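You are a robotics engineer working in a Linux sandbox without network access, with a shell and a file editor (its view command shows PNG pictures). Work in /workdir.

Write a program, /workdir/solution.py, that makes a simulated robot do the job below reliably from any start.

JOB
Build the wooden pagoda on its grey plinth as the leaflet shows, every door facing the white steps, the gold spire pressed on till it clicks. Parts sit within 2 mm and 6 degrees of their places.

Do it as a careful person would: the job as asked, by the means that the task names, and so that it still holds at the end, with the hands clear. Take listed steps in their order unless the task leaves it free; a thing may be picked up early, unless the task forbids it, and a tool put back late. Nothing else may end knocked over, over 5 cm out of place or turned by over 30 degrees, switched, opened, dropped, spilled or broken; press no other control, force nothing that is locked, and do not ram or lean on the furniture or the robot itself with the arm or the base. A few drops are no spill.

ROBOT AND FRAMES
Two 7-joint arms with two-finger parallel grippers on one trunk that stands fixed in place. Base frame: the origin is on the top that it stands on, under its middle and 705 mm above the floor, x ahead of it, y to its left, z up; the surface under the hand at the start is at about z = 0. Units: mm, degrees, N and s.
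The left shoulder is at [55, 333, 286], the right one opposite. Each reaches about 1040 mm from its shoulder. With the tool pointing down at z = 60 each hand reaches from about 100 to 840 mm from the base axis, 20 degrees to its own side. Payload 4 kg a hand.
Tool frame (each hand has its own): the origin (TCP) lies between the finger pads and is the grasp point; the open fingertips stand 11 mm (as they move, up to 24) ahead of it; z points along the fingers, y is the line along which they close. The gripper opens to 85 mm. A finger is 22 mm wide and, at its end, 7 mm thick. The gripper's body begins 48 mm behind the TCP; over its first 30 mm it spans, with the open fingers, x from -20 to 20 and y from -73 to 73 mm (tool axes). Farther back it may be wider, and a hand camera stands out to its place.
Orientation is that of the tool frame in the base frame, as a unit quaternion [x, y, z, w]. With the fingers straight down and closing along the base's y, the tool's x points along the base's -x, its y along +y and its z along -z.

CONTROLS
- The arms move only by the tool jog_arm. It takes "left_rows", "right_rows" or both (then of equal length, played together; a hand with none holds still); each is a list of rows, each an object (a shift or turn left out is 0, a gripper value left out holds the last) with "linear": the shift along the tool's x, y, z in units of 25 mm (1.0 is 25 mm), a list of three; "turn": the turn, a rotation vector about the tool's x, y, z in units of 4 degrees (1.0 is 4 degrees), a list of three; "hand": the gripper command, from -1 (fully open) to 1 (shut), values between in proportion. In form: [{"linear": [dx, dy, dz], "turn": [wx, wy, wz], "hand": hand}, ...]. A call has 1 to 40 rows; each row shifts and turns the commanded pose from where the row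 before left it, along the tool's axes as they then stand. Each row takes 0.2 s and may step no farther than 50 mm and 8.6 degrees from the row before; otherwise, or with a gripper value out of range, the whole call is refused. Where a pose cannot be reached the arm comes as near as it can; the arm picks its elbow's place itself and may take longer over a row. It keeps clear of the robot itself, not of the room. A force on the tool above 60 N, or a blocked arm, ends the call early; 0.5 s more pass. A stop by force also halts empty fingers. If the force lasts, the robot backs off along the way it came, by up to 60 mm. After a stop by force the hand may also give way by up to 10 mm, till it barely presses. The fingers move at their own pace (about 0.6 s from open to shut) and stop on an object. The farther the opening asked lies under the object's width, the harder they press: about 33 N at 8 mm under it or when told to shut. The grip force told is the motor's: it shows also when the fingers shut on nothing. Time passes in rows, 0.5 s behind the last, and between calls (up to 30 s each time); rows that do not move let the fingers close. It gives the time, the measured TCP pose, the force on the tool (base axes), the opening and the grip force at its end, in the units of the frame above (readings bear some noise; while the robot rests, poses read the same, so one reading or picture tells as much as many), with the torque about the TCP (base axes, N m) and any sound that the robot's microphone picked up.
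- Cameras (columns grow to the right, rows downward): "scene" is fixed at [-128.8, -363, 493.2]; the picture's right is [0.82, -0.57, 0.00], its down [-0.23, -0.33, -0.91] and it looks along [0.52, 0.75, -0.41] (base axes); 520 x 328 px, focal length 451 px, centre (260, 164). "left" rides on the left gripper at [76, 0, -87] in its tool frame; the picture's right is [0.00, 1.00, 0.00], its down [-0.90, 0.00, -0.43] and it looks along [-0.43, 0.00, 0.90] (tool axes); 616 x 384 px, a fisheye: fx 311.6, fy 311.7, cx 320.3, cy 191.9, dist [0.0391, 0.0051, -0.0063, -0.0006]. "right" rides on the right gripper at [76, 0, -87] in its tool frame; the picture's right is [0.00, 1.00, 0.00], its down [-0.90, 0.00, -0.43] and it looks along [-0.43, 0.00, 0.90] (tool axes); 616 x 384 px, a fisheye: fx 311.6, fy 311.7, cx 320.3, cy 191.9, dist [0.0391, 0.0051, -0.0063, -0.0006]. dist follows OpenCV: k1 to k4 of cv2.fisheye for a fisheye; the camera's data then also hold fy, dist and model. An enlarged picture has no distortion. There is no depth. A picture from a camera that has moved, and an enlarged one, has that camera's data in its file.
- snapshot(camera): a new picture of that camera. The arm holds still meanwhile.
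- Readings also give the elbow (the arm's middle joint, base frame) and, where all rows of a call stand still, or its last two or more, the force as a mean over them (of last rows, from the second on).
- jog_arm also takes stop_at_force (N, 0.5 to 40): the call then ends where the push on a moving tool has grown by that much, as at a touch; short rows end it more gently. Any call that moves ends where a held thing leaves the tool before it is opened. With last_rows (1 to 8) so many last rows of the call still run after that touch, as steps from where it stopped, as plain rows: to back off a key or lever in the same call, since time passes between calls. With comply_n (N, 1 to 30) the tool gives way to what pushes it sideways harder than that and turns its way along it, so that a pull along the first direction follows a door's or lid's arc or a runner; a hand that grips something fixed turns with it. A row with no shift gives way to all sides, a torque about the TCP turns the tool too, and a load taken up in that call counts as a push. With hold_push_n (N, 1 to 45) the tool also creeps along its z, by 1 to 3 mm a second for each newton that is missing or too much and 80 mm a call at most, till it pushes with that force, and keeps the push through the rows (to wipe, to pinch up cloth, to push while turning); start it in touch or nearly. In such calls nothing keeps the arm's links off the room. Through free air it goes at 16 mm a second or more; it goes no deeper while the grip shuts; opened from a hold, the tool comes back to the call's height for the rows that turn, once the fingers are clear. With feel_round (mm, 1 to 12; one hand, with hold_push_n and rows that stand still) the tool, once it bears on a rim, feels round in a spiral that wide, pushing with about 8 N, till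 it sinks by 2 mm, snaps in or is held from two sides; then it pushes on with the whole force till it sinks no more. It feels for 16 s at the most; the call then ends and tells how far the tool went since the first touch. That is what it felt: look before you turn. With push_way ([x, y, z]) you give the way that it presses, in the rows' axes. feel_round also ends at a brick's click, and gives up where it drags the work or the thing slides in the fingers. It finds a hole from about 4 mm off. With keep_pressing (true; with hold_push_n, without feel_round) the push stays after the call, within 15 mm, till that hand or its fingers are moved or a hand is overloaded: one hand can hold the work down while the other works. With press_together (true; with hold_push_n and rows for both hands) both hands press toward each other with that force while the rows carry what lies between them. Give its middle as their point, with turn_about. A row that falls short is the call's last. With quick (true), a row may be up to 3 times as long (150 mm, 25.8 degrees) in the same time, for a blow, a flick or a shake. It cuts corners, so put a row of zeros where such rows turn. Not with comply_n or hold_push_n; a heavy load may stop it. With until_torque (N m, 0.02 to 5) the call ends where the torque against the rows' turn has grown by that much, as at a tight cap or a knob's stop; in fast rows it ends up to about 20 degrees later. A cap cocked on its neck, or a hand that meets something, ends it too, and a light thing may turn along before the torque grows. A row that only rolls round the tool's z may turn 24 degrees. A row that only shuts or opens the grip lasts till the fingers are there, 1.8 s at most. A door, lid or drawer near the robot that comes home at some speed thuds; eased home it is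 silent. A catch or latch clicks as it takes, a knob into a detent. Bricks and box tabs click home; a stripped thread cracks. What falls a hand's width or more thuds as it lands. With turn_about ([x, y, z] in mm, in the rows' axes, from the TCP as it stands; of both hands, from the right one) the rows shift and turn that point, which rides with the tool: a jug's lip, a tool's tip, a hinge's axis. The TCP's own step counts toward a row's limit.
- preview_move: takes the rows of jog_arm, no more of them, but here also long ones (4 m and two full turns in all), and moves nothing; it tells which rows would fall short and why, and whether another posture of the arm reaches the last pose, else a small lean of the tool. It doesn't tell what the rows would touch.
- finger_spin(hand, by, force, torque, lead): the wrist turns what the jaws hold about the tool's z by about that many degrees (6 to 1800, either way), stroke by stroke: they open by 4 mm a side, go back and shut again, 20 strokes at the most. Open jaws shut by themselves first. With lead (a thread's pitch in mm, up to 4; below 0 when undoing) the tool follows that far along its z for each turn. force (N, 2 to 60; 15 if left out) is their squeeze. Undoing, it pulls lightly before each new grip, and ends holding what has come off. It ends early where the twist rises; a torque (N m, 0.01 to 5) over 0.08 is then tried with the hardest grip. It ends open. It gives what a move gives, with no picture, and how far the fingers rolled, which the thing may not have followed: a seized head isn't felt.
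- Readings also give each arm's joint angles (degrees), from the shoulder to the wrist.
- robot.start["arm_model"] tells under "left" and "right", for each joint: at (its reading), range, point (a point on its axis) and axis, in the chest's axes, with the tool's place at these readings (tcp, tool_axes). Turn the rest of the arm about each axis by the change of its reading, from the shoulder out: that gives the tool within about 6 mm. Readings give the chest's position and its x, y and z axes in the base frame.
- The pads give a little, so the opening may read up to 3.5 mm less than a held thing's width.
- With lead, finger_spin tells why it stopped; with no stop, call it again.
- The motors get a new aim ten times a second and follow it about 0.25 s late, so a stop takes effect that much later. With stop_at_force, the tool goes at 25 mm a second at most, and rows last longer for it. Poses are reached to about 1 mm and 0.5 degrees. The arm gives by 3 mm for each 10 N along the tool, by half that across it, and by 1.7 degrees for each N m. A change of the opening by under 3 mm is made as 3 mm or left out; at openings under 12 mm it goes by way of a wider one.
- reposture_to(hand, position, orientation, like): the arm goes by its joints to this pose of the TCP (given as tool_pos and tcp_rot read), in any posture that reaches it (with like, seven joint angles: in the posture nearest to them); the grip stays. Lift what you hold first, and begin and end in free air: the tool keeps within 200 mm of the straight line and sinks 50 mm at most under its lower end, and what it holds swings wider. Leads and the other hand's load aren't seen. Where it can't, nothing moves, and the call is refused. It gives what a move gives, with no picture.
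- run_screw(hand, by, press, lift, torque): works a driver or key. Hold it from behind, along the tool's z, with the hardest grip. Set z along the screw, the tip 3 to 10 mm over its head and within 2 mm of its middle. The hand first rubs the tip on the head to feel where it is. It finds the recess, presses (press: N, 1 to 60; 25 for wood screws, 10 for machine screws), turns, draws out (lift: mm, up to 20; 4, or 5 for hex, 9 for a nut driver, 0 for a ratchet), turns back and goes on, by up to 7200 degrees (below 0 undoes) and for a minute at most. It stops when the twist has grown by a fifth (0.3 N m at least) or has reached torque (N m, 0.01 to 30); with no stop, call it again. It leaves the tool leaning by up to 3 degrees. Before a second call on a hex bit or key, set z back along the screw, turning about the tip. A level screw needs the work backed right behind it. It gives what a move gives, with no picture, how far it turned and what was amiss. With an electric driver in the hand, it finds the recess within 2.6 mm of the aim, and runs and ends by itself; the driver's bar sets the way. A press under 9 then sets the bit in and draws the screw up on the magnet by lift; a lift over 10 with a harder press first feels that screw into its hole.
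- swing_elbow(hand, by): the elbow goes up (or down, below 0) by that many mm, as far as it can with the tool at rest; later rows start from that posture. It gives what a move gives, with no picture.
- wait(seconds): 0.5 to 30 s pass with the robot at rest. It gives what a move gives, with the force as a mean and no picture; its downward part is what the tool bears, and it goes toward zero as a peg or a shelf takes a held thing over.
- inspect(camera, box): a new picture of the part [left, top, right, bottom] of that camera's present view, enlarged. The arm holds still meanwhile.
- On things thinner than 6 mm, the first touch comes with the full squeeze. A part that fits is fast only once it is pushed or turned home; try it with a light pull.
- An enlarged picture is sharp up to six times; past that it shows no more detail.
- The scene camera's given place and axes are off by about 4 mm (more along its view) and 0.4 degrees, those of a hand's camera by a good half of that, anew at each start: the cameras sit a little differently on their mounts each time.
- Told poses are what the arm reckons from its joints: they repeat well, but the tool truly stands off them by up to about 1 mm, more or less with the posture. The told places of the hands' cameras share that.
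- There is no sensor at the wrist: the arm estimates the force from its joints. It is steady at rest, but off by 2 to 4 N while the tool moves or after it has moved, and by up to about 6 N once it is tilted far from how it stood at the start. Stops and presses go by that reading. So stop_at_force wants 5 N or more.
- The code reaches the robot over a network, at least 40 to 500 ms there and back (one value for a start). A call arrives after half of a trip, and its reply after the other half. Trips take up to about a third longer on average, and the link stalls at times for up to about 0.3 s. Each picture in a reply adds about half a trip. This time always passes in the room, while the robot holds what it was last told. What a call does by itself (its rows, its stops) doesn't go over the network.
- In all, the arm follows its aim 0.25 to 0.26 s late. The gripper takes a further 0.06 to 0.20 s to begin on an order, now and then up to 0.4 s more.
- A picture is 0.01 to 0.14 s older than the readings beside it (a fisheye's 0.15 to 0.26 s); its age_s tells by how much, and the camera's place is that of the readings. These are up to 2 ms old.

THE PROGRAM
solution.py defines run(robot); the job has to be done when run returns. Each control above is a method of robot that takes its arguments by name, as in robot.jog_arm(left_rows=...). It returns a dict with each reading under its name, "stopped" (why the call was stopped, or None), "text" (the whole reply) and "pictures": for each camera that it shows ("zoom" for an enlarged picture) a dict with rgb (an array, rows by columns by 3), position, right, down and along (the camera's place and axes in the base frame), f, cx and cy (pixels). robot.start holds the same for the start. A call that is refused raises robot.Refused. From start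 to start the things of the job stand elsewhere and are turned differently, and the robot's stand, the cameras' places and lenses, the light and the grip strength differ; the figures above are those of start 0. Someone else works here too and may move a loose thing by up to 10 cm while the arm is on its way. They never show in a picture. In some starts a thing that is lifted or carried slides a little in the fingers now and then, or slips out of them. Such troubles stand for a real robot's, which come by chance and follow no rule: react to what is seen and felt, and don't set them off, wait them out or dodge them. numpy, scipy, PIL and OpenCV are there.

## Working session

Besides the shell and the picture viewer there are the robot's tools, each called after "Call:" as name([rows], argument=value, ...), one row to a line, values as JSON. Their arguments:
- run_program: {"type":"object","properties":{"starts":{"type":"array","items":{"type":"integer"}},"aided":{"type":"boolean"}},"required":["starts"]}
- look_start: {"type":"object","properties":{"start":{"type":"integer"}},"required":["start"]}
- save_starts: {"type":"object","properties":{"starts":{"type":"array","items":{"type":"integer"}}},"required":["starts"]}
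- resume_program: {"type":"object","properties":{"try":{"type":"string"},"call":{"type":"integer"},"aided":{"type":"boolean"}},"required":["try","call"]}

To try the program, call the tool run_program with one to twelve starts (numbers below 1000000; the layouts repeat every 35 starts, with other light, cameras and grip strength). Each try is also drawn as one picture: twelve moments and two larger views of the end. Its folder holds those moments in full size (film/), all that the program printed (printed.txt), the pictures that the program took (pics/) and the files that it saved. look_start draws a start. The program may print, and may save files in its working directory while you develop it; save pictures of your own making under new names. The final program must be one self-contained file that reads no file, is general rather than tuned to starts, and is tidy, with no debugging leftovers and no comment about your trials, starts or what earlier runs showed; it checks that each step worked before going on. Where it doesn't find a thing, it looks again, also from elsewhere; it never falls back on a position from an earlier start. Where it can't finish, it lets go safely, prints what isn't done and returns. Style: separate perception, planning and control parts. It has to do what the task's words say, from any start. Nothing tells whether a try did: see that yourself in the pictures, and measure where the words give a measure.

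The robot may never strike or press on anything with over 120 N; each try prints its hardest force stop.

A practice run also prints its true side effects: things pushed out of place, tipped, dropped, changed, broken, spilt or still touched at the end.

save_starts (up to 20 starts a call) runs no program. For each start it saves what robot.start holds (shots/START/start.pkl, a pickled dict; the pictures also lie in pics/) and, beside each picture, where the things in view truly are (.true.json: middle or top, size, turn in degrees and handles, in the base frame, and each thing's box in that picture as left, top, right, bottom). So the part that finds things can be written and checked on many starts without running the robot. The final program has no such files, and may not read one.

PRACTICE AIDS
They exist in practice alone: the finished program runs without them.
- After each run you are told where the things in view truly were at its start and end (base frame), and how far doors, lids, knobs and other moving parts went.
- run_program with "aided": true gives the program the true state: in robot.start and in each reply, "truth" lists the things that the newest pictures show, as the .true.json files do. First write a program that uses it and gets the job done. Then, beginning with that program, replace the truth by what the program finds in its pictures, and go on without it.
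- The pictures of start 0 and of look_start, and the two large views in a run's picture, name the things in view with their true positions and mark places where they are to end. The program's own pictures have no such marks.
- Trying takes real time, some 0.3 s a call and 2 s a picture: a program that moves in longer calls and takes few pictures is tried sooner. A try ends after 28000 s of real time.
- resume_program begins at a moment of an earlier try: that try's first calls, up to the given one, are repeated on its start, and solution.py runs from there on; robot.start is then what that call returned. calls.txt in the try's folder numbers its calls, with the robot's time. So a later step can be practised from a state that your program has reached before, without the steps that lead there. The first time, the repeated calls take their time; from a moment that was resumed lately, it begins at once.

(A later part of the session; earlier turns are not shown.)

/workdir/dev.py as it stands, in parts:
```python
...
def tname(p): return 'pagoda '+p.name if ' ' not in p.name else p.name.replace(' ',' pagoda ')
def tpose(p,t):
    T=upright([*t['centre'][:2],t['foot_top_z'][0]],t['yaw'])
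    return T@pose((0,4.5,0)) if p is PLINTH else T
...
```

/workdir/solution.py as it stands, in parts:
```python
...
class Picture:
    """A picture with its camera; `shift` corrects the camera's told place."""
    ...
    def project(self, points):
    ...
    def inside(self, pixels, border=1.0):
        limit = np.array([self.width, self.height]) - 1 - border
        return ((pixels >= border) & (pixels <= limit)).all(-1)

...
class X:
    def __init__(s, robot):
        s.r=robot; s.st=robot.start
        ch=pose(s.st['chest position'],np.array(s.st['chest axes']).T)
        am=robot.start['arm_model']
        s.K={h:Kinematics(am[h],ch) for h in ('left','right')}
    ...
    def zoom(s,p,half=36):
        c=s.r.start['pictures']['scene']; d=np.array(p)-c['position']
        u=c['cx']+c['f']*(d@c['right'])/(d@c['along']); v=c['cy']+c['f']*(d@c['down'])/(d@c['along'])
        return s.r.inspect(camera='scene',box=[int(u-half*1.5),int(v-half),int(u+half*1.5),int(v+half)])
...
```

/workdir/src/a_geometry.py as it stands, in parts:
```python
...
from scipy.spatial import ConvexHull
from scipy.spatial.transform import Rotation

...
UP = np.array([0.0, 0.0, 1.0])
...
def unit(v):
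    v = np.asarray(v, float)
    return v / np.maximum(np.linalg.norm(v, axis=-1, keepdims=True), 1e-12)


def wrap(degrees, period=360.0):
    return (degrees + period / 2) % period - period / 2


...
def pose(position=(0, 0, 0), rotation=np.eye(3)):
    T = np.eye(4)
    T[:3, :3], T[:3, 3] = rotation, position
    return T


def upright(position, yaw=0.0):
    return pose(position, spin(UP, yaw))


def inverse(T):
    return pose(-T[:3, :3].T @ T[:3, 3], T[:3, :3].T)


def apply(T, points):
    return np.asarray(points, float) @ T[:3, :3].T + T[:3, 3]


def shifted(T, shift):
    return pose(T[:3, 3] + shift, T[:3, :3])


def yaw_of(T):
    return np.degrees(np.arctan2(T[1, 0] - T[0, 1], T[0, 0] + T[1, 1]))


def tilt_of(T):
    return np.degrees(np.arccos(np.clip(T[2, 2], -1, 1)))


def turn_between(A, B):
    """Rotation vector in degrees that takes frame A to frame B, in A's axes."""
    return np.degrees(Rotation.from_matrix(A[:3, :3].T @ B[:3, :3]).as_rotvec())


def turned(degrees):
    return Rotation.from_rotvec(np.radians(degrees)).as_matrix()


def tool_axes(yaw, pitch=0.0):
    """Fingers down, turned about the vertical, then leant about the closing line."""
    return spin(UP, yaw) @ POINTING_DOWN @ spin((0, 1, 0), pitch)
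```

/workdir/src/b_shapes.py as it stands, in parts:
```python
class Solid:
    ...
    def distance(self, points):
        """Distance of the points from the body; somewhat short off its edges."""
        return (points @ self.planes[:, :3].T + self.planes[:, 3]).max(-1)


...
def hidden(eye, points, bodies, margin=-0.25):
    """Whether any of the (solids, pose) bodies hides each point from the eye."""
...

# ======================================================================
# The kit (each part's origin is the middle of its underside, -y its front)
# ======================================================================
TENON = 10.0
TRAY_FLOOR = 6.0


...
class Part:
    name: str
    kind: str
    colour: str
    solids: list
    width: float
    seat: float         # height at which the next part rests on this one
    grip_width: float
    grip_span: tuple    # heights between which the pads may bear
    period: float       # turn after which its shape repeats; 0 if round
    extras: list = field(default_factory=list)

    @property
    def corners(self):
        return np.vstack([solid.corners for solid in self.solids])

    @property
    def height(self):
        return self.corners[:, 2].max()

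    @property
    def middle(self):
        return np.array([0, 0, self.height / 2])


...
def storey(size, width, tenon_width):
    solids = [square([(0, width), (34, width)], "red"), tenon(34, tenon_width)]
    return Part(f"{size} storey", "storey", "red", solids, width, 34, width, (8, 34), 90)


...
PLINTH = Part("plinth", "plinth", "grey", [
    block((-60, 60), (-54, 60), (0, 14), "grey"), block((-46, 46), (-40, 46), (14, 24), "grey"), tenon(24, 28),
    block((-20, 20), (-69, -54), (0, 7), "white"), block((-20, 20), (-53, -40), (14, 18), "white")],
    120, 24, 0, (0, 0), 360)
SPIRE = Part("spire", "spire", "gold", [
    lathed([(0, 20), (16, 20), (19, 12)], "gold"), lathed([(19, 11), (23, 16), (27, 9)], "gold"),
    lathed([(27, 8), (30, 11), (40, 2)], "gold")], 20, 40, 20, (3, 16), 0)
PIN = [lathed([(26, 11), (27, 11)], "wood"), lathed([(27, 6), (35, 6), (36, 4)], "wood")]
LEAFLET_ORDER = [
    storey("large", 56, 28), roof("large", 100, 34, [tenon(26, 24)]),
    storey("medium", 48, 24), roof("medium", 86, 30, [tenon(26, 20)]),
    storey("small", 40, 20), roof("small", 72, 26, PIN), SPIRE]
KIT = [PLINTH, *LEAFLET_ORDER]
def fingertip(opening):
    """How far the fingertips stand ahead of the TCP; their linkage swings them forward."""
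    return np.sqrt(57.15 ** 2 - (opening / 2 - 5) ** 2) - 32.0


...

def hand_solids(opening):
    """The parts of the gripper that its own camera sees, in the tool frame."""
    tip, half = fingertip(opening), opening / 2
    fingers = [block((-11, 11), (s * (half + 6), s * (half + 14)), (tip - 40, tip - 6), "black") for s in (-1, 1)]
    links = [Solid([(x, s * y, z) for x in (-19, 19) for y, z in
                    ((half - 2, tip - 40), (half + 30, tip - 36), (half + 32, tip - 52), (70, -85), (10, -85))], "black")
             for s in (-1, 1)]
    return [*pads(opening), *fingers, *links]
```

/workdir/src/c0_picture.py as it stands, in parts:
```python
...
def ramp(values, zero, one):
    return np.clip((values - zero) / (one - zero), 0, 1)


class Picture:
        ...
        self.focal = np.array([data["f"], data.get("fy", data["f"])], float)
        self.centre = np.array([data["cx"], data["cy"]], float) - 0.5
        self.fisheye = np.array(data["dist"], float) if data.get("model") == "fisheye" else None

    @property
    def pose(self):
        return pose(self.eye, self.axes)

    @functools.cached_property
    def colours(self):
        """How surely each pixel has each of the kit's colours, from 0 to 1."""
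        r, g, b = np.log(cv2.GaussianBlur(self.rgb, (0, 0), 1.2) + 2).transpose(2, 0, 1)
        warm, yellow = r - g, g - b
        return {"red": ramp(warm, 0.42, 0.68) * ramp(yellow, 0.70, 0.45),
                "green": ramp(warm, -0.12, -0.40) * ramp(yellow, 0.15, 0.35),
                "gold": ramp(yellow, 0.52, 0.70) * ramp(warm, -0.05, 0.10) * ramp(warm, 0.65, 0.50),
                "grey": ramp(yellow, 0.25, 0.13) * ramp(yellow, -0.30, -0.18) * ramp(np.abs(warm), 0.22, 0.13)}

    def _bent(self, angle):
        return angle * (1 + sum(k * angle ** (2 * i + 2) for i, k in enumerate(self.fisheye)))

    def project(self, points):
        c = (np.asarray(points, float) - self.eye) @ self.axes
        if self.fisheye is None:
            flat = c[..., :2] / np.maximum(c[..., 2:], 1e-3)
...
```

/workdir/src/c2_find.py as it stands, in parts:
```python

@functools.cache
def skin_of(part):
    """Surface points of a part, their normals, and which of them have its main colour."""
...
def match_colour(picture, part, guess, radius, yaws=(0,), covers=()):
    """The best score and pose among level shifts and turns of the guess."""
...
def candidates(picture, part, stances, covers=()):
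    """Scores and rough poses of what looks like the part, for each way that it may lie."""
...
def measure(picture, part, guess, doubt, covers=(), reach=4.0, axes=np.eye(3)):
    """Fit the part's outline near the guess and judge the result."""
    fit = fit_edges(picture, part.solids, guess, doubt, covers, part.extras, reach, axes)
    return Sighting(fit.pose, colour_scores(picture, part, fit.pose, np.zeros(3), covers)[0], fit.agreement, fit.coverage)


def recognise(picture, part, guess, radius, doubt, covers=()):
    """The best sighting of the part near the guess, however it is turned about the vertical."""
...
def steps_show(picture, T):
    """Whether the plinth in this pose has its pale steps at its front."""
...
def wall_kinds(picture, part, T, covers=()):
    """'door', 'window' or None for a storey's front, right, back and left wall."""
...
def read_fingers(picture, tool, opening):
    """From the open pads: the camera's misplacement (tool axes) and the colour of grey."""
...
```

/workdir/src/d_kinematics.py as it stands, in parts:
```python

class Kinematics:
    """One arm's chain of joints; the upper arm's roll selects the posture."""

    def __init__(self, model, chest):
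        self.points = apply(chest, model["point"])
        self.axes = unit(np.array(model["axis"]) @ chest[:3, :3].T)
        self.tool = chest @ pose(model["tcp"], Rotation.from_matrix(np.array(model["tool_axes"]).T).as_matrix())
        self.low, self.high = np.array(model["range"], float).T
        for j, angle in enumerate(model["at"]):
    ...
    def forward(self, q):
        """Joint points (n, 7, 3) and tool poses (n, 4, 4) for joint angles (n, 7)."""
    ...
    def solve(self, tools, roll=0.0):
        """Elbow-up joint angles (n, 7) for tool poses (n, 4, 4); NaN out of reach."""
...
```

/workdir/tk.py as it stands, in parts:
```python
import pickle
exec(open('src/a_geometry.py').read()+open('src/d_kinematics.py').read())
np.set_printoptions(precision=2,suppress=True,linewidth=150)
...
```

```bash
cd /workdir && python - <<'EOF'
s=open('src/d_kinematics.py').read()
if 'Planning' not in s:
    s='''

# ======================================================================
# Planning
# ======================================================================
'''+s.lstrip('\n')
open('src/d_kinematics.py','w').write(s)
s=open('src/b_shapes.py').read()
s=s.replace('width, 34, width, (8, 34), 90)','width, 34, width, (11, 34), 90)').replace('20, 40, 20, (3, 16), 0)','20, 40, 20, (6, 16), 0)')
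open('src/b_shapes.py','w').write(s)
EOF
cat > src/e_plan.py <<'EOF'


@dataclass
class Load:
    """A part in the fingers and its pose in the tool frame."""
    part: Part
    grip: np.ndarray

    def tool_for(self, T):
        return T @ inverse(self.grip)


def hand_spheres(opening, load=None):
    """Centres in the tool frame and radii of spheres round the hand, its camera and its load."""
    tip, half = fingertip(opening), opening / 2
    spheres = [(x, s * (half + 6), tip - back, 6) for x in (-5, 5) for s in (-1, 1) for back in (6, 18, 30)]
    spheres += [(0, s * y, z, r) for s in (-1, 1) for y, z, r in ((half + 14, tip - 52, 19), (52, -68, 22))]
    spheres += [(0, 0, z, 43) for z in (-90, -135, -180, -225, -270)] + [(80, y, -100, 25) for y in (-15, 15)]
    if load:
        spheres += [(*point, 1) for point in apply(load.grip, load.part.shell)]
    return np.array(spheres)[:, :3], np.array(spheres)[:, 3]


def arm_spheres(kinematics, q, opening, load=None):
    """Centres (n, m, 3) and radii (m) of spheres round an arm, from its upper arm outward."""
    points, tools = kinematics.forward(q)
    shares = np.linspace(0.25, 1, 5)[:, None]
    links = [points[:, None, a] * (1 - shares) + points[:, None, b] * shares for a, b in ((1, 3), (3, 5))]
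    centres, radii = hand_spheres(opening, load)
    hand = centres @ tools[:, :3, :3].transpose(0, 2, 1) + tools[:, None, :3, 3]
    return np.concatenate([*links, hand], 1), np.concatenate([np.full(5, 52), np.full(5, 47), radii])


class Room:
    """Where the resting parts are, and how much space an arm has."""

    def __init__(self, arms):
        self.arms = arms
        self.places = {}
        self.ground = np.empty((0, 2))

    def note(self, part, T):
        self.places[part] = T
        points = np.vstack([self.ground, apply(T, part.corners)[:, :2]])
        self.ground = points[ConvexHull(points).vertices]

    def bodies(self, without=()):
        return [(part.solids, T) for part, T in self.places.items() if part not in without]

    def _off_parts(self, centres, radii, without):
        gaps = np.full(centres.shape[:2], 99.0)
        for solids, T in self.bodies(without):
            local = apply(inverse(T), centres)
            near = np.linalg.norm(local, axis=-1) - radii < 130
            for solid in solids:
                gaps[near] = np.minimum(gaps[near], solid.distance(local[near]) - np.broadcast_to(radii, near.shape)[near])
        return gaps.min(1)

    def _off_robot(self, arm, centres, radii):
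        other = next(one for one in self.arms if one is not arm)
        posts = [(*arm.base[:2], z, 52) for z in range(0, 350, 40)] + [(*other.base[:2], z, 52) for z in range(0, 350, 40)]
        posts = np.array(posts + [(0, 0, z, 50) for z in range(0, 1100, 50)])
        others, sizes = arm_spheres(other.kinematics, other.joints, other.opening)
        others, sizes = np.vstack([posts[:, :3], others[0]]), np.concatenate([posts[:, 3], sizes])
        gaps = cdist(centres[:, 2:].reshape(-1, 3), others).reshape(len(centres), -1, len(others)) - sizes
        return (gaps.min(2) - radii[2:]).min(1)

    def _off_surroundings(self, centres, radii):
        """Unknown things stand round the kit, so the arms keep inside a funnel over it."""
        if not len(self.ground):
            return np.full(len(centres), 99.0)
        planes = ConvexHull(self.ground).equations
        outside = (centres[..., :2] @ planes[:, :2].T + planes[:, 2]).max(-1)
        height = centres[..., 2]
        over_slope = np.maximum((height - 1.8 * (outside - 45)) / 2.06, height - 280)
        sides = [arm.base[1] for arm in self.arms]
        left, right = max(self.ground[:, 1].max() + 65, max(sides) + 85), min(self.ground[:, 1].min() - 65, min(sides) - 85)
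        walls = [left - centres[..., 1], centres[..., 1] - right, max(self.ground[:, 0].max() + 240, 620) - centres[..., 0]]
        return (np.minimum.reduce([over_slope, *walls]) - radii)[:, 2:].min(1)

    def clearance(self, arm, q, opening, load=None, without=()):
        """The least gap, for each posture, between the arm and all that it must not touch."""
        centres, radii = arm_spheres(arm.kinematics, np.nan_to_num(q), opening, load)
        return np.minimum.reduce([self._off_parts(centres, radii, without), self._off_robot(arm, centres, radii) - 10,
                                  self._off_surroundings(centres, radii)])

    def strain(self, arm, tools, opening, load=None, without=()):
        """A cost for each tool pose that grows near obstacles and joint limits; infinite beyond."""
        q = arm.kinematics.solve(tools)
        slack = np.minimum(arm.kinematics.slack(q), np.nan_to_num(np.minimum(q[:, 3] - 18, WRIST_ROLL - np.abs(q[:, 6]))))
        cost = np.full(len(q), np.inf)
        usable = slack > 2
        if usable.any():
            gaps = self.clearance(arm, q[usable], opening, load, without)
            cost[usable] = (np.where(gaps > 0, 4 * ramp(gaps, 20, 0) ** 2, np.inf) + 4 * ramp(slack[usable], 12, 2) ** 2
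                            + np.abs(q[usable, 6]) / 180)
        return cost


def raised(tools, height):
    tools = np.array(tools)
    tools[..., 2, 3] += height
    return tools


def line(A, B, step, turn=7.0):
    """Tool poses from A to B in even steps, without A."""
    shift, rotation = B[:3, 3] - A[:3, 3], turn_between(A, B)
    count = int(np.ceil(max(np.linalg.norm(shift) / step, np.linalg.norm(rotation) / turn, 1e-6)))
    return [pose(A[:3, 3] + shift * k / count, A[:3, :3] @ turned(rotation * k / count)) for k in range(1, count + 1)]


def swing(kinematics, start, goal, step, turn=7.0):
    """Postures on the straight way in joint space, without the start."""
    tools = kinematics.forward(np.linspace(start, goal, 17))[1]
    need = max(max(np.linalg.norm(B[:3, 3] - A[:3, 3]) / step, np.linalg.norm(turn_between(A, B)) / turn)
               for A, B in zip(tools, tools[1:]))
    return np.linspace(start, goal, int(16 * need) + 2)[1:]


def plan_route(room, arm, goal, posture=None):
    """Tool poses up from here, across and down to the goal, as low as is safe; or None."""
    kinematics, step = arm.kinematics, 30 if arm.load else 42
    posture = kinematics.solve(goal)[0] if posture is None else posture
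    margin = min(20, room.clearance(arm, np.array([arm.joints, posture]), arm.opening, arm.load).min() - 2)
    best = (min(0, margin), None)
    heights = sorted(itertools.product(range(0, 481, 40), repeat=2), key=lambda pair: (max(pair), sum(pair)))
    for up, down in dict.fromkeys((max(0, a - arm.tool[2, 3]), max(0, b - goal[2, 3])) for a, b in heights):
        rise = line(arm.tool, raised(arm.tool, up), step) if up else []
        fall = line(raised(goal, down), goal, step) if down else []
        first = kinematics.solve(rise) if up else arm.joints[None]
        last = kinematics.solve([raised(goal, down), *fall]) if down else posture[None]
        if min(kinematics.slack(first).min(), kinematics.slack(last).min()) < 1 or min(first[-1, 3], last[0, 3]) < 15:
            continue
        across = swing(kinematics, first[-1], last[0], step)
        dense = np.vstack([first, np.linspace(first[-1], last[0], 3 * len(across)), last])
        gap = room.clearance(arm, dense, arm.opening, arm.load).min()
        if gap > best[0]:
            best = (gap, [*rise, *kinematics.forward(across)[1][:-1], raised(goal, down), *fall])
        if gap >= margin:
            break
    return best[1]


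def grips_on(part):
    """Ways to hold an upright part between two walls, each with its lean."""
    low, high = part.grip_span
    depth = min((high - low) / 2, 11)
    for yaw, lean in itertools.product(range(0, 360, part.period or 30), (0, 7, -7, 14, -14, 21, -21, 28, -28)):
        axes = tool_axes(yaw, lean)
        bearing = low - depth * axes[2, 2] + 9 * abs(axes[2, 0])
        yield inverse(pose(UP * bearing - axes[:, 2] * (fingertip(part.grip_width) - depth), axes)), lean


def seats_like(part, T):
    """All poses that count as the same place for the part."""
    return [T] if part.kind == "storey" else [T @ upright((0, 0, 0), yaw) for yaw in range(0, 360, part.period or 30)]


def station_strain(room, arm, part, tools):
    """The cost of taking or leaving a part with the tool in these poses."""
    opening = part.grip_width + GRIP_PLAY
    return room.strain(arm, tools, opening, without=[part]) + room.strain(arm, raised(tools, LOOK_HEIGHT), OPEN, without=[part])


def plan_transfer(room, part, start, goals):
    """The cheapest (cost, arm, load) that takes the part from its pose to one of the goals."""
    grips, leans = (np.array(column) for column in zip(*grips_on(part)))
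    tools = np.linalg.inv(grips)
    best = (np.inf, None, None)
    for arm in room.arms:
        cost = station_strain(room, arm, part, start @ tools) + np.abs(leans) / (4 if part.kind == "storey" else 2.5)
        if np.isfinite(cost).any():
            cost += np.min([station_strain(room, arm, part, goal @ tools) for goal in goals], 0)
            best = min(best, (cost.min(), arm, Load(part, grips[cost.argmin()])), key=lambda plan: plan[0])
    return best


def in_view(room, arm, tool, points, without=()):
    """Which points the hand's camera would see from this tool pose."""
    shown = arm.lens.inside(arm.pixels(points, tool), 12)
    return shown & ~hidden(apply(tool, arm.eye), points, arm.covers(tool) + room.bodies(without), 2.0)


def views_of(point, distance):
    """Tool poses that have the point in the picture, from many sides."""
    spots = [(10, 0), (-15, 0), (-15, 0.5), (-15, -0.5), (45, 0.55), (45, -0.55)]
    return np.array([pose(point, tool_axes(yaw, lean)) @ pose((-x, -side * (distance + 87), -distance))
                     for yaw in range(0, 360, 30) for lean in (0, 18, -18) for x, side in spots])


def plan_view(room, arms, tools, worth):
    """The arm and tool pose with the most `worth(arm, tool)` for the least cost; or (None, None)."""
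    best = (-np.inf, None, None)
    for arm in arms:
        cost = room.strain(arm, tools, arm.opening, arm.load)
        cost += np.nan_to_num(np.abs(arm.kinematics.solve(tools) - arm.joints).max(1)) / 60
        for i in np.flatnonzero(np.isfinite(cost)):
            value = worth(arm, tools[i])
            if value > 0:
                best = max(best, (20 * value - cost[i], arm, tools[i]), key=lambda view: view[0])
    return best[1:]
EOF
python - <<'EOF'
s=open('/workdir/src/a_geometry.py').read()
if 'cdist' not in s:
    s=s.replace('from scipy.spatial.transform','from scipy.spatial.distance import cdist\nfrom scipy.spatial.transform')
open('/workdir/src/a_geometry.py','w').write(s)
s=open('/workdir/src/b_shapes.py').read()
if 'def shell' not in s:
    s=s.replace('''    @property
    def height(self):''','''    @functools.cached_property
    def shell(self):
        """Points along the edges of its main body."""
        edges = self.solids[0].edges
        points = np.linspace(edges[:, 0], edges[:, 1], 5).reshape(-1, 3)
        return points[np.unique(np.round(points / 12), axis=0, return_index=True)[1]]

    @property
    def height(self):''')
open('/workdir/src/b_shapes.py','w').write(s)
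s=open('/workdir/src/d_kinematics.py').read()
if 'WRIST_ROLL' not in s:
    s=s.replace('''class Kinematics:''','''OPEN = 85.0
GRIP_PLAY = 16.0        # how much wider than a part the fingers come and go
LOOK_HEIGHT = 70.0      # how far over a grasp the hand stops to look
WRIST_ROLL = 140.0      # beyond this roll the arm would swing its elbow out


class Kinematics:''')
open('/workdir/src/d_kinematics.py','w').write(s)
EOF
cat > src/f_arm.py <<'EOF'


# ======================================================================
# Control
# ======================================================================
class Setback(Exception):
    """A step did not work; the builder looks again and goes on from what it finds."""


class Arm:
    """One arm with its gripper and camera."""

    def __init__(self, robot, name):
        start = robot.start
        self.robot, self.name, self.load = robot, name, None
        self.kinematics = Kinematics(start["arm_model"][name], pose(start["chest position"], np.array(start["chest axes"]).T))
        self.base = self.kinematics.shoulder
        self.side = np.sign(self.base[1])
        self.read(start)
        self.lens = Picture(start["pictures"][name])
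        self.mount = inverse(self.tool) @ self.lens.pose
        self.eye, self.white = self.mount[:3, 3], np.ones(3)

    def read(self, reply):
        self.tool = pose(reply[f"{self.name}_tool_pos"], Rotation.from_quat(reply[f"{self.name}_tcp_rot"]).as_matrix())
        self.joints = np.array(reply[f"{self.name}_joint angles"], float)
        self.opening = reply[f"{self.name}_gripper_width"]
        self.force = np.array(reply[f"{self.name}_ft_force"], float)
        if self.load and self.opening < self.load.part.grip_width - 5:
            part, self.load = self.load.part, None
            raise Setback(f"the {part.name} left the fingers")
        return reply

    def follow(self, tools, opening=None, **options):
        """Jog through the tool poses; gives the last reply."""
        for first in range(0, len(tools), 40):
            poses = [self.tool, *tools[first:first + 40]]
            rows = [{"linear": (apply(inverse(A), B[:3, 3]) / 25).tolist(), "turn": (turn_between(A, B) / 4).tolist()}
                    for A, B in zip(poses, poses[1:])]
            if opening is not None:
                rows[0]["hand"] = 1 - 2 * min(opening, OPEN) / OPEN
            reply = self.read(self.robot.jog_arm(**{f"{self.name}_rows": rows}, **options))
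            if reply["stopped"]:
                break
        return reply

    def move(self, goal, step=30.0, opening=None, **options):
        return self.follow(line(self.tool, goal, step), opening, **options)

    def grip(self, opening):
        self.read(self.robot.jog_arm(**{f"{self.name}_rows": [{"hand": 1 - 2 * min(opening, OPEN) / OPEN}]}))

    def pause(self):
        self.read(self.robot.wait(seconds=0.5))

    def reposture(self, q, goal=None):
        goal = self.kinematics.forward(q)[1][0] if goal is None else goal
        self.read(self.robot.reposture_to(hand=self.name, position=goal[:3, 3].tolist(), like=np.asarray(q).tolist(),
                                          orientation=Rotation.from_matrix(goal[:3, :3]).as_quat().tolist()))

    def pixels(self, points, tool=None):
        """Where points appear in the camera's whole view."""
        camera = (self.tool if tool is None else tool) @ self.mount
        return self.lens.project(apply(self.lens.pose @ inverse(camera), points))

    def covers(self, tool=None, load=True):
        """What of the hand and its load may stand in the camera's way."""
        tool = self.tool if tool is None else tool
        held = [(self.load.part.solids, tool @ self.load.grip)] if self.load and load else []
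        return [(hand_solids(round(self.opening)), tool), *held]

    def picture(self, box):
        """An enlarged picture of a box of the view, with the camera's place corrected."""
        reply = self.robot.inspect(camera=self.name, box=[int(edge) for edge in box])
        picture = Picture(reply["pictures"]["zoom"], self.white)
        self.tool = picture.pose @ inverse(self.mount)
        picture.eye = apply(self.tool, self.eye)
        return picture

    def zoom(self, part, T, margin):
        """A picture of the part in this pose and of so many mm around it."""
        corners = apply(T, part.corners)
        pixels = self.pixels(corners[:, None] + margin * np.array([[1, 0, 0], [-1, 0, 0], [0, 1, 0], [0, -1, 0]])).reshape(-1, 2)
        size = np.array([self.lens.width, self.lens.height])
        middle = np.clip((pixels.min(0) + pixels.max(0)) / 2, 20, size - 20)
        half = max(np.ptp(pixels, axis=0).max() / 2, 45)
        return self.picture([*np.maximum(middle - half, 0), *np.minimum(middle + half, size)])

    def calibrate(self):
        """Learn where the camera truly sits, and its colour cast, from the open fingers."""
        picture = self.picture([170, 200, 470, 340])
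        agreement, shift, white = read_fingers(picture, self.tool, self.opening)
        say(self.name, "fingers", round(agreement, 2), shift.round(1))
        if agreement > 0.6:
            self.eye, self.white = self.eye + shift, white
        return agreement > 0.6
EOF
cat > src/g_build.py <<'EOF'


FAR_DOUBT = (8, 8, 2, 0, 0, 5)
NEAR_DOUBT = (6, 6, 1.5, 0.3, 0.3, 5)
TOWER_DOUBT = (4, 4, 1, 0.3, 0.3, 4)
LOOSE_DOUBT = (5, 5, 5, 5, 5, 5)
HELD_DOUBT = (4, 1, 2, 0.7, 5, 0.7)
TILES = ([10, 0, 240, 250], [205, 0, 435, 250], [400, 0, 616, 250])


class Builder:
    def __init__(self, robot):
        self.arms = [Arm(robot, name) for name in ("left", "right")]
        self.room = Room(self.arms)
        self.places = self.room.places
        self.fronts = set()
        self.tower = [PLINTH]

    # ----- moving -----
    def travel(self, arm, goal, posture=None):
        """Take the arm to a tool pose through free air, with the other arm out of the way."""
        for other in self.arms:
            if other is not arm and posture is None:
                self.rest(other)
        route = plan_route(self.room, arm, goal, posture)
        if route is None:
            raise Setback(f"no clear way for the {arm.name} arm")
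        stopped = arm.follow(route)["stopped"]
        if stopped:
            raise Setback(f"the {arm.name} arm was stopped: {stopped}")
        if abs(arm.joints[2]) > 8:
            say("elbow drifted", arm.joints)
            arm.reposture(arm.kinematics.solve(goal)[0] if posture is None else posture, goal)

    def rest(self, arm):
        posture = np.array([12 * arm.side, -8, 0, 50, 0, 70, 0])
        if np.abs(arm.joints - posture).max() > 15:
            self.travel(arm, arm.kinematics.forward(posture)[1][0], posture)

    @staticmethod
    def overview(arm):
        return pose((330, 240 * arm.side, 565), tool_axes(180, 12))

    def unfold(self):
        """Raise both hands inward, and only there turn their cameras round."""
        for arm in sorted(self.arms, key=lambda one: abs(one.tool[1, 3])):
            posture = arm.kinematics.solve(self.overview(arm))[0]
            arm.reposture([*posture[:6], np.clip(arm.joints[6], -165, 165)])
            arm.reposture(posture)
            arm.pause()
            if not any(arm.calibrate() for _ in range(3)):
                raise Setback(f"the {arm.name} camera does not show its fingers")

    # ----- looking -----
    def scan(self, arm, wanted):
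        """Look for the wanted parts in all that the camera sees from where it is."""
        covers = arm.covers() + self.room.bodies()
        leads = [(score, part, T) for picture in map(arm.picture, TILES) for part in wanted
                 for score, T in candidates(picture, part, [upright((0, 0, 0 if part is PLINTH else TRAY_FLOOR))], covers)]
        tried = []
        for score, part, T in sorted(leads, key=lambda lead: -lead[0]):
            spot = T[:2, 3]
            if part in self.places or any(colour == part.colour and np.linalg.norm(spot - old) < 20 for colour, old in tried):
                continue
            if any(np.linalg.norm(spot - place[:2, 3]) < other.width / 2 for other, place in self.places.items()):
                continue
            if any(np.linalg.norm(spot - one.base[:2]) < 70 for one in self.arms) or not 60 < spot[0] < 800:
                continue
            tried.append((part.colour, spot))
            picture = arm.zoom(part, T, 25)
            alike = [one for one in wanted if one.kind == part.kind and one not in self.places]
            found = [(one, recognise(picture, one, T, 14, FAR_DOUBT, covers)) for one in alike]
            part, sighting = max(found, key=lambda pair: pair[1].quality)
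            say("lead", round(score, 2), part.name, sighting)
            if sighting.good and (part is not PLINTH or steps_show(picture, sighting.pose)):
                self.room.note(part, sighting.pose)
                self.read_door(picture, part, covers)

    def survey(self):
        for arm in self.arms:
            wanted = [part for part in KIT if part not in self.places]
            if wanted:
                self.scan(arm, wanted)

    def read_door(self, picture, part, covers):
        """Note what the picture shows of a storey's walls; turn its pose to the door once that is known."""
        if part.kind != "storey":
            return
        kinds = wall_kinds(picture, part, self.places[part], covers)
        say("walls", part.name, kinds)
        known = self.walls.setdefault(part, [None] * 4)
        known[:] = [new or old for new, old in zip(kinds, known)]
        if known.count("window") == 3:
            known[:] = [kind or "door" for kind in known]
        if known.count("door") == 1:
            self.places[part] = self.places[part] @ upright((0, 0, 0), 90 * known.index("door"))
            known[:] = ["door", "window", "window", "window"]

    def locate(self, arm, part, doubt=NEAR_DOUBT):
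        """Measure a resting part afresh from where the hand is; it may have been moved."""
        guess = self.places[part]
        covers = arm.covers() + self.room.bodies([part])
        picture = arm.zoom(part, guess, 14)
        sighting = measure(picture, part, guess, doubt, covers, 6)
        if not sighting.good:
            say("first fit", part.name, sighting)
            T = match_colour(picture, part, guess, 14, (-10, 0, 10), covers)[1]
            sighting = measure(picture, part, T, doubt, covers)
        if not sighting.good:
            say("second fit", part.name, sighting)
            self.walls.pop(part, None)
            wide = arm.zoom(part, guess, 130)
            for score, T in sorted(candidates(wide, part, [guess], covers), key=lambda lead: -lead[0])[:3]:
                picture = arm.zoom(part, T, 14)
                sighting = recognise(picture, part, T, 10, doubt, covers)
                if sighting.good:
                    break
            else:
                del self.places[part]
                raise Setback(f"the {part.name} is not where it was")
        say("located", part.name, sighting, "change", (sighting.pose - guess)[:3, 3].round(1))
        self.room.note(part, sighting.pose)
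        self.read_door(picture, part, covers)
        return self.places[part]

    def find_door(self, part):
        """Look at a storey's unseen walls till its door is known."""
        for _ in range(5):
            known = self.walls.get(part, [None] * 4)
            if known[0] == "door":
                return
            T = self.places[part]
            walls = [T @ upright((0, 0, 0), 90 * k) @ pose((0, -part.width / 2, 0)) for k in range(4) if known[k] is None]

            def worth(arm, tool):
                count = 0
                for wall in walls:
                    points = apply(wall, [(x * part.width, 0, z) for x in (-0.5, 0.5) for z in (2, 34)])
                    facing = unit(apply(tool, arm.eye) - wall[:3, 3]) @ -wall[:3, 1]
                    count += facing > 0.28 and in_view(self.room, arm, tool, points, [part]).all()
                return count / 2

            arm, tool = plan_view(self.room, self.arms, views_of(apply(T, part.middle), 130), worth)
            if arm is None:
                break
            self.travel(arm, tool)
            self.locate(arm, part)
        raise Setback(f"the door of the {part.name} was not seen")

    def measure_load(self, arm):
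        """Measure how the part sits in the fingers."""
        part = arm.load.part
        picture = arm.zoom(part, arm.tool @ arm.load.grip, 12)
        guess, covers = arm.tool @ arm.load.grip, arm.covers(load=False)
        sighting = measure(picture, part, guess, HELD_DOUBT, covers, 4, arm.tool[:3, :3])
        say("held", part.name, sighting, "change", apply(inverse(arm.tool), sighting.pose[:3, 3]).round(2) - arm.load.grip[:3, 3].round(2),
            (inverse(arm.tool)[:3, :3] @ guess[:3, :3] @ turn_between(guess, sighting.pose)).round(1))
        if not sighting.good:
            raise Setback(f"the {part.name} is not seen in the fingers")
        arm.load = Load(part, inverse(arm.tool) @ sighting.pose)

    # ----- building -----
    def seat_pose(self):
        """Where the next part has to sit."""
        top = self.places[self.tower[-1]]
        front = yaw_of(self.places[PLINTH])
        return upright(apply(top, UP * self.tower[-1].seat), front + wrap(yaw_of(top) - front, 90))

    def fetch(self, part):
        """Take the part in a way that also suits its place on the tower."""
        for _ in range(6):
            if part.kind == "storey":
                self.find_door(part)
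            before = self.places[part]
            cost, arm, load = plan_transfer(self.room, part, before, seats_like(part, self.seat_pose()))
            if not np.isfinite(cost):
                raise Setback(f"no arm can take the {part.name} to the tower")
            say("plan", part.name, arm.name, round(cost, 1), "lean", round(tilt_of(load.grip)) - 180)
            self.travel(arm, raised(load.tool_for(before), LOOK_HEIGHT))
            T = self.locate(arm, part)
            if np.linalg.norm((T - before)[:3, 3]) > 15 or (part.period and abs(wrap(yaw_of(T) - yaw_of(before))) > 8):
                continue
            if self.grasp(arm, load, T):
                return arm
        raise Setback(f"the {part.name} could not be grasped")

    def grasp(self, arm, load, T):
        part, goal = load.part, load.tool_for(T)
        arm.move(raised(goal, 40), opening=part.grip_width + GRIP_PLAY)
        if not arm.move(goal, 4, stop_at_force=8)["stopped"]:
            covers = arm.covers()
            sighting = measure(arm.zoom(part, T, 12), part, T, NEAR_DOUBT, covers)
            say("before closing", sighting, "change", (sighting.pose - T)[:3, 3].round(1), "tool off", (arm.tool - goal)[:3, 3].round(1))
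            if sighting.good and np.linalg.norm((sighting.pose - T)[:3, 3]) < 3:
                arm.move(load.tool_for(sighting.pose))
                arm.grip(0)
                say("closed", arm.opening, arm.force)
                if abs(arm.opening - part.grip_width) < 4:
                    arm.load = Load(part, inverse(arm.tool) @ sighting.pose)
                    del self.places[part]
                    arm.move(raised(arm.tool, 30), 10)
                    return arm
                arm.grip(part.grip_width + GRIP_PLAY)
        self.withdraw(arm)
        return None

    def withdraw(self, arm):
        arm.move(raised(arm.tool, 35), 15)
        arm.move(raised(arm.tool, LOOK_HEIGHT - 35), opening=OPEN)

    def sight_tower(self, arm):
        """Carry the load to where the camera sees the tower's top past it, and measure that."""
        top, load = self.tower[-1], arm.load
        tools = np.array([load.tool_for(T) for T in seats_like(load.part, self.seat_pose())])
        cost = station_strain(self.room, arm, load.part, tools)
        if not np.isfinite(cost.min()):
            raise Setback(f"the {load.part.name} cannot be set on the tower in this grip")
        tool = tools[cost.argmin()]
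        ahead, aside = unit(tool[:3, 0] * [1, 1, 0]), unit(tool[:3, 1] * [1, 1, 0])
        shifts = [x * ahead + y * aside + (TENON + z) * UP for x in (-25, 0, 25) for y in range(-120, 121, 20) for z in (30, 55)]
        points = apply(self.places[top], top.corners)
        _, view = plan_view(self.room, [arm], np.array([shifted(tool, shift) for shift in shifts]),
                            lambda _, T: in_view(self.room, arm, T, points, self.tower).mean() - np.linalg.norm((T - tool)[:3, 3]) / 600)
        if view is None:
            raise Setback("the tower cannot be seen past the load")
        say("view", apply(inverse(tool), view[:3, 3]).round())
        self.travel(arm, view)
        arm.pause()
        self.locate(arm, top, TOWER_DOUBT)
        seats = seats_like(load.part, self.seat_pose())
        return min(seats, key=lambda T: np.linalg.norm(turn_between(load.tool_for(T), tool)))

    def lower(self, arm, seat):
        """Bring the load over its seat and down till it bears; gives how high it then stands over the seat."""
        part = arm.load.part
        self.measure_load(arm)
        arm.move(arm.load.tool_for(raised(seat, TENON + 20)), 20)
        arm.move(arm.load.tool_for(raised(seat, TENON + 4)), 8)
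        arm.pause()
        self.measure_load(arm)
        for _ in range(3):
            goal = arm.load.tool_for(raised(seat, TENON + 3))
            say("hover error", (arm.tool - goal)[:3, 3].round(2), turn_between(goal, arm.tool).round(1))
            if np.linalg.norm((arm.tool - goal)[:2, 3]) < 0.3:
                break
            arm.move(goal)
        reply = arm.move(arm.load.tool_for(raised(seat, -3)), 1.5, stop_at_force=7)
        off = (arm.tool @ arm.load.grip - seat)[:3, 3]
        say("lowered", part.name, off.round(2), arm.force, reply["stopped"])
        return off[2]

    def press(self, arm, seat):
        reply = arm.move(raised(arm.tool, -22), 1.0, stop_at_force=40)
        say("pressed", (arm.tool @ arm.load.grip - seat)[:3, 3].round(2), reply["text"], list(reply))

    def add(self, part):
        arm = self.fetch(part)
        for _ in range(4):
            seat = self.sight_tower(arm)
            height = self.lower(arm, seat)
            if part is SPIRE:
                self.press(arm, seat)
                break
            if height < 3:
                break
            arm.move(raised(arm.tool, 30), 10)
        self.room.note(part, arm.tool @ arm.load.grip)
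        arm.load = None
        arm.grip(part.grip_width + GRIP_PLAY)
        self.withdraw(arm)
        T = self.locate(arm, part, LOOSE_DOUBT)
        say("seated", part.name, apply(inverse(seat), T[:3, 3]).round(1), turn_between(seat, T).round(1))
        self.places[part] = upright([*T[:2, 3], seat[2, 3]], yaw_of(T))
        self.tower.append(part)

    def build(self):
        self.walls = {}
        self.unfold()
        self.survey()
        for part in LEAFLET_ORDER:
            self.add(part)
        for arm in self.arms:
            self.rest(arm)


def say(*words):
    print(*(f"[{w.pose[:3, 3].round(1)} y{yaw_of(w.pose):.1f} t{tilt_of(w.pose):.1f} c{w.colour:.2f} a{w.agreement:.2f} v{w.coverage:.2f}]"
            if isinstance(w, Sighting) else w for w in words))


def run(robot):
    np.set_printoptions(suppress=True, precision=2, linewidth=200)
    Builder(robot).build()
EOF
python - <<'EOF'
s=open('/workdir/src/b_shapes.py').read()
if '@functools.cache\ndef hand_solids' not in s:
    s=s.replace('def hand_solids','@functools.cache\ndef hand_solids')
open('/workdir/src/b_shapes.py','w').write(s)
EOF
cat > mk.sh <<'EOF'
#!/bin/sh
cd /workdir && cat src/[a-g]*.py > solution.py && python -c "import ast;ast.parse(open('solution.py').read())" && wc -l solution.py
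EOF
chmod +x mk.sh; ./mk.sh
cat > t5.py <<'EOF'
# offline planning test on all layouts
exec(open('dev.py').read()); exec(open('src/f_arm.py').read()); exec(open('src/g_build.py').read())
import time
class R: pass
def truth(n):
    tr={}
    for f in glob.glob(f'shots/{n}/pics/*.true.json'):
        for t in json.load(open(f))['things']: tr[t['name']]=t
    return tr
def setq(arm,q): arm.joints=np.array(q,float); arm.tool=arm.kinematics.forward(q)[1][0]
for n in map(int,sys.argv[1:]) if sys.argv[1:] else range(35):
    r=R(); r.start=pickle.load(open(f'shots/{n}/start.pkl','rb')); b=Builder(r); tr=truth(n); t0=time.time()
    if any(tname(p) not in tr for p in KIT): print(n,'incomplete'); continue
    for p in KIT: b.room.note(p,tpose(p,tr[tname(p)]))
    rest={a:np.array([12*a.side,-8,0,50,0,70,0]) for a in b.arms}
    out=[]
    for p in LEAFLET_ORDER:
        for a in b.arms: setq(a,rest[a]); a.opening=85; a.load=None
        seat=b.seat_pose(); seats=seats_like(p,seat)
        cost,arm,load=plan_transfer(b.room,p,b.places[p],seats)
        if np.isfinite(cost):
            pick=load.tool_for(b.places[p]); r1=plan_route(b.room,arm,raised(pick,70))
            del b.places[p]; arm.load=load; arm.opening=p.grip_width; setq(arm,arm.kinematics.solve(raised(pick,30))[0])
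            tools=np.array([load.tool_for(T) for T in seats]); tool=tools[station_strain(b.room,arm,p,tools).argmin()]
            r2=plan_route(b.room,arm,raised(tool,40))
            b.places[p]=seat; arm.load=None; arm.opening=85; setq(arm,arm.kinematics.solve(raised(tool,70))[0])
            r3=plan_route(b.room,arm,arm.kinematics.forward(rest[arm])[1][0],rest[arm])
            out.append(f"{arm.name[0]}{cost:.0f}/{180-tilt_of(load.grip):.0f}"+''.join('' if x else f'!{k}' for k,x in enumerate((r1,r2,r3)))+(f"^{max(T[2,3] for T in r2)-tool[2,3]:.0f}" if r2 else ''))
        else: out.append('NONE')
        b.places[p]=seat; b.tower.append(p)
    print(n,' '.join(f'{o:11s}' for o in out),round(time.time()-t0,1),flush=True)
EOF
python t5.py
```

```text
1245 solution.py
0 l4/7^64     l1/0^40     l7/21^41    l2/0^40     l4/7^40     l1/0^40     l2/0^40     0.5
1 r1/0^40     r1/0^40     l2/0^40     r0/0^41     l2/0^40     r1/0^40     r2/0^40     0.5
2 l7/14^40    l5/7^45     l9/28^41    l4/7^40     l12/21^40   l1/0^40     l2/0^40     0.5
3 l7/21^63    l8/14^41    r2/0^45     r1/0^44     r2/0^42     l1/0^40     l2/0^40     0.5
4 l1/0^65     l1/0^40     l7/21^40    l1/0^41     l4/7^40     l1/0^40     l2/0^40     0.4
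5 l11/14^40   l7/14^41    r8/21^41    l4/0^40     l6/0^40     l1/0^40     l2/0^40     0.5
6 r2/0^40     r1/0^40     l2/0^43     r1/0^41     l2/0^40     l1/0^40     r2/0^40     0.5
7 r1/0^65     r1/0^40     l1/0^40     r1/0^41     l1/0^40     r1/0^40     r2/0^40     0.5
8 r1/0^40     r1/0^40     l2/0^43     r0/0^41     l2/0^40     r1/0^40     r2/0^40     0.5
9 l5/7^40     l2/0^40     l4/7^42     l0/0^43     l2/0^40     l0/0^40     l2/0^40     0.4
10 r2/0^40     r1/0^40     l2/0^40     l0/0^40     l2/0^40     l1/0^40     r2/0^40     0.5
11 r2/0^40     r1/0^41     l1/0^40     r1/0^40     l1/0^40     r1/0^40     r2/0^40     0.5
12 r1/0^65     r1/0^43     l1/0^43     r0/0^41     l1/0^40     r0/0^41     r2/0^40     0.5
13 r0/0^40     r0/0^40     l2/0^40     r0/0^41     l2/0^40     r1/0^40     r2/0^40     0.5
14 l6/21^40    l7/14^42    l6/21^41    l4/0^40     l3/7^40     l1/0^40     l2/0^40     0.4
15 l2/0^65     l1/0^42     l9/28^41    l0/0^40     l5/14^40    l0/0^40     l2/0^40     0.5
16 l9/21^63    l7/14^41    r4/14^42    l3/0^40     l4/0^40     l1/0^40     l2/0^40     0.4
17 r1/0^40     r0/0^43     l1/0^40     r0/0^40     l1/0^40     r1/0^40     r2/0^40     0.5
18 l3/7^64     l2/0^40     l11/28^42   l4/7^40     l7/21^40    l1/0^40     l2/0^40     0.5
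19 r2/0^40     r1/0^42     l1/0^40     r0/0^40     l2/0^40     r0/0^40     r2/0^40     0.5
20 l2/0^65     l1/0^42     r5/14^42    l0/0^41     l2/7^40     l1/0^40     l2/0^40     0.5
21 l6/14^40    l6/7^45     r9/21^41    l3/0^40     l7/7^40     l1/0^40     l2/0^40     0.5
22 l1/0^65     l1/0^40     l9/28^43    l4/7^40     l8/28^40    l1/0^40     l2/0^40     0.5
23 r0/0^40     r0/0^44     l2/0^40     r0/0^41     l2/0^40     r1/0^40     r2/0^40     0.5
24 l8/28^63    l4/7^40     r2/0^46     r1/0^44     l1/0^40     l3/0^40     l2/0^40     0.5
25 r2/0^40     r0/0^41     l1/0^40     r0/0^42     l2/0^40     r0/0^40     r2/0^40     0.5
26 r2/0^65     r1/0^40     l1/0^40     r0/0^41     l2/0^40     r0/0^40     r2/0^40     0.5
27 r2/0^40     r0/0^41     l1/0^40     r0/0^41     l2/0^40     r1/0^40     r2/0^40     0.5
28 l9/14^40    l6/7^42     r5/14^42    l2/0^40     l4/0^40     l0/0^40     l2/0^40     0.4
29 NONE        l9/14^41    r1/0^43     r3/7^40     r3/7^40     l1/0^40     l2/0^40     0.4
30 l4/14^40    l4/7^44     NONE        l5/7^40     l8/28^40    l1/0^40     l2/0^40     0.4
31 r3/0^40     r1/0^41     l2/0^40     l0/0^40     l3/0^40     l1/0^40     r2/0^40     0.5
32 r0/0^40     r0/0^40     l2/0^40     r0/0^41     l2/0^40     r0/0^41     r2/0^40     0.5
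33 l1/0^65     l1/0^40     l6/21^43    l0/0^40     l5/14^40    l1/0^40     l2/0^40     0.4
34 l4/7^40     l2/0^44     l6/21^41    l1/0^40     l7/14^40    l1/0^40     l2/0^40     0.5
```

Call:
run_program(starts=[1])

```text
start 1: the program crashed; ended at 118 s after 84 calls; force stops 0; side effects: none; picture: runs/010_start1/film.png
truly, at the start (base frame, mm): pagoda plinth middle [310.0, -35.0, 17.0], turned 61.0 degrees; large pagoda storey middle [213.0, 199.0, 28.0], turned -14.0 degrees; large pagoda roof middle [304.0, 313.0, 24.0], turned -88.0 degrees; medium pagoda storey middle [260.0, -227.0, 28.0], turned -172.0 degrees; medium pagoda roof middle [360.0, -267.0, 24.0], turned -93.0 degrees; small pagoda storey middle [260.0, -311.0, 28.0], turned -104.0 degrees; small pagoda roof middle [312.0, 182.0, 24.0], turned -86.0 degrees; pagoda spire middle [206.0, 295.0, 26.0], turned -94.0 degrees; teal fish ball middle [478.0, 284.0, 52.0], turned -90.0 degrees; green and orange spiky ball middle [579.0, 269.0, 59.0], turned 11.0 degrees; pink and blue spiky ball middle [535.0, 369.0, 59.0], turned 13.0 degrees; leaflet middle [602.0, -125.0, 133.0], turned -87.0 degrees; clear scalloped dish middle [531.0, 308.0, 15.0], turned -90.0 degrees; grey plush raccoon middle [719.0, 226.0, 90.0]; red plush dog middle [717.0, 406.0, 103.0]; wooden play tray middle [267.0, 250.0, 7.0], turned -94.0 degrees
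truly, at the end (base frame, mm): pagoda plinth middle [310.0, -35.0, 17.0], turned 61.0 degrees; large pagoda storey middle [305.0, -33.0, 46.0], turned 61.0 degrees; large pagoda roof middle [305.0, -33.0, 76.0], turned -119.0 degrees; medium pagoda storey middle [284.0, -156.0, 30.0], turned 139.0 degrees; medium pagoda roof middle [360.0, -267.0, 24.0], turned -93.0 degrees; small pagoda storey middle [260.0, -311.0, 28.0], turned -104.0 degrees; small pagoda roof middle [312.0, 182.0, 24.0], turned -86.0 degrees; pagoda spire middle [206.0, 295.0, 26.0], turned -94.0 degrees; wooden play tray middle [316.0, -267.0, 7.0], turned -90.0 degrees; green stacking ring middle [365.0, -415.0, 9.0], turned -90.0 degrees; leaflet middle [602.0, -125.0, 133.0], turned -87.0 degrees; left birch drawer middle [81.0, -256.0, -114.0], slid to 0.0 (shut 0.0, open 304.0); blue stacking ring middle [285.0, -470.0, 9.0], turned -90.0 degrees; yellow stacking ring middle [500.0, -425.0, 61.0], turned -90.0 degrees; orange stacking ring middle [500.0, -425.0, 43.0], turned -90.0 degrees; red stacking ring middle [500.0, -425.0, 25.0], turned -90.0 degrees
truly, parts that move: top grey drawer slides from 0 (shut) to 296 (open) mm: 0 at the start, 0 to 0 on the way, 0 at the end; left birch drawer slides from 0 (shut) to 304 (open) mm: 0 at the start, 0 to 0 on the way, 0 at the end
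t0.1 c0.99 a0.83 v1.00] change [ 0.4 -0.6  1.6]
before closing [[301.2 313.    6.2] y2.1 t0.5 c0.90 a0.86 v0.84] change [-1.5 -0.1  0.2] tool off [-1.6 -0.3  0.3]
closed 33.9 [-1.9 -3.8  1.1]
view [  -5. -120.  -39.]
elbow drifted [ 30.8  29.2 -12.2 102.5   5.3  55.6 -16. ]
located large storey [[304.4 -32.5  23.4] y61.0 t0.0 c0.94 a1.00 v0.72] change [-0.3  0.4 -2.3]
walls large storey ['door', 'window', None, None]
held large roof [[364.3  70.9  99.1] y-29.2 t0.2 c0.94 a1.00 v0.78] change [2.41 0.22 0.2 ] [ 0.1 -0.2  0.3]
held large roof [[303.  -32.1  72.2] y-29.1 t0.2 c1.00 a1.00 v0.78] change [-0.06 -0.01  0.08] [ 0.  -0.1 -0. ]
hover error [-1.25  0.27  1.85] [ 0.1 -0.2  0.2]
hover error [ 1.05 -0.26 -0.09] [ 0.  -0.2 -0.4]
hover error [-0.25 -0.26 -0.89] [0.  0.5 0.1]
lowered large roof [0.69 0.17 0.41] [-0.3 -2.2  1.3] stopped in row 11 (left hand): the force on the tool changed by as much as was asked; the commanded pose now lies on the row's line, as far along as the tool got
located large roof [[303.7 -32.2  57.3] y-29.0 t0.1 c0.98 a1.00 v1.00] change [-1.3  0.2 -0.5]
seated large roof [-0.7  0.  -0.1] [ 0.1 -0.  -0. ]
plan medium storey left 2.6 lean 0
located medium storey [[ 259.7 -226.9    5.9] y-172.0 t0.0 c0.96 a1.00 v1.00] change [-0.1  1.6  2.8]
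walls medium storey [None, None, None, 'window']
before closing [[ 259.3 -226.8    5.9] y-172.0 t0.1 c0.75 a1.00 v1.00] change [-0.4  0.1  0. ] tool off [-1.7  0.8  0.8]
closed 48.1 [-2.1 -1.9 -0.8]
view [-25.  20. -65.]
Traceback (most recent call last):
  File "solution.py", line 1245, in run
    Builder(robot).build()
    ~~~~~~~~~~~~~~~~~~~~^^
  File "solution.py", line 1233, in build
    self.add(part)
    ~~~~~~~~^^^^^^
  File "solution.py", line 1211, in add
    seat = self.sight_tower(arm)
  File "solution.py", line 1179, in sight_tower
    self.travel(arm, view)
    ~~~~~~~~~~~^^^^^^^^^^^
  File "solution.py", line 980, in travel
    stopped = arm.follow(route)["stopped"]
              ~~~~~~~~~~^^^^^^^
  File "solution.py", line 898, in follow
    reply = self.read(self.robot.jog_arm(**{f"{self.name}_rows": rows}, **options))
  File "solution.py", line 887, in read
    raise Setback(f"the {part.name} left the fingers")
<run_path>.Setback: the medium storey left the fingers
```

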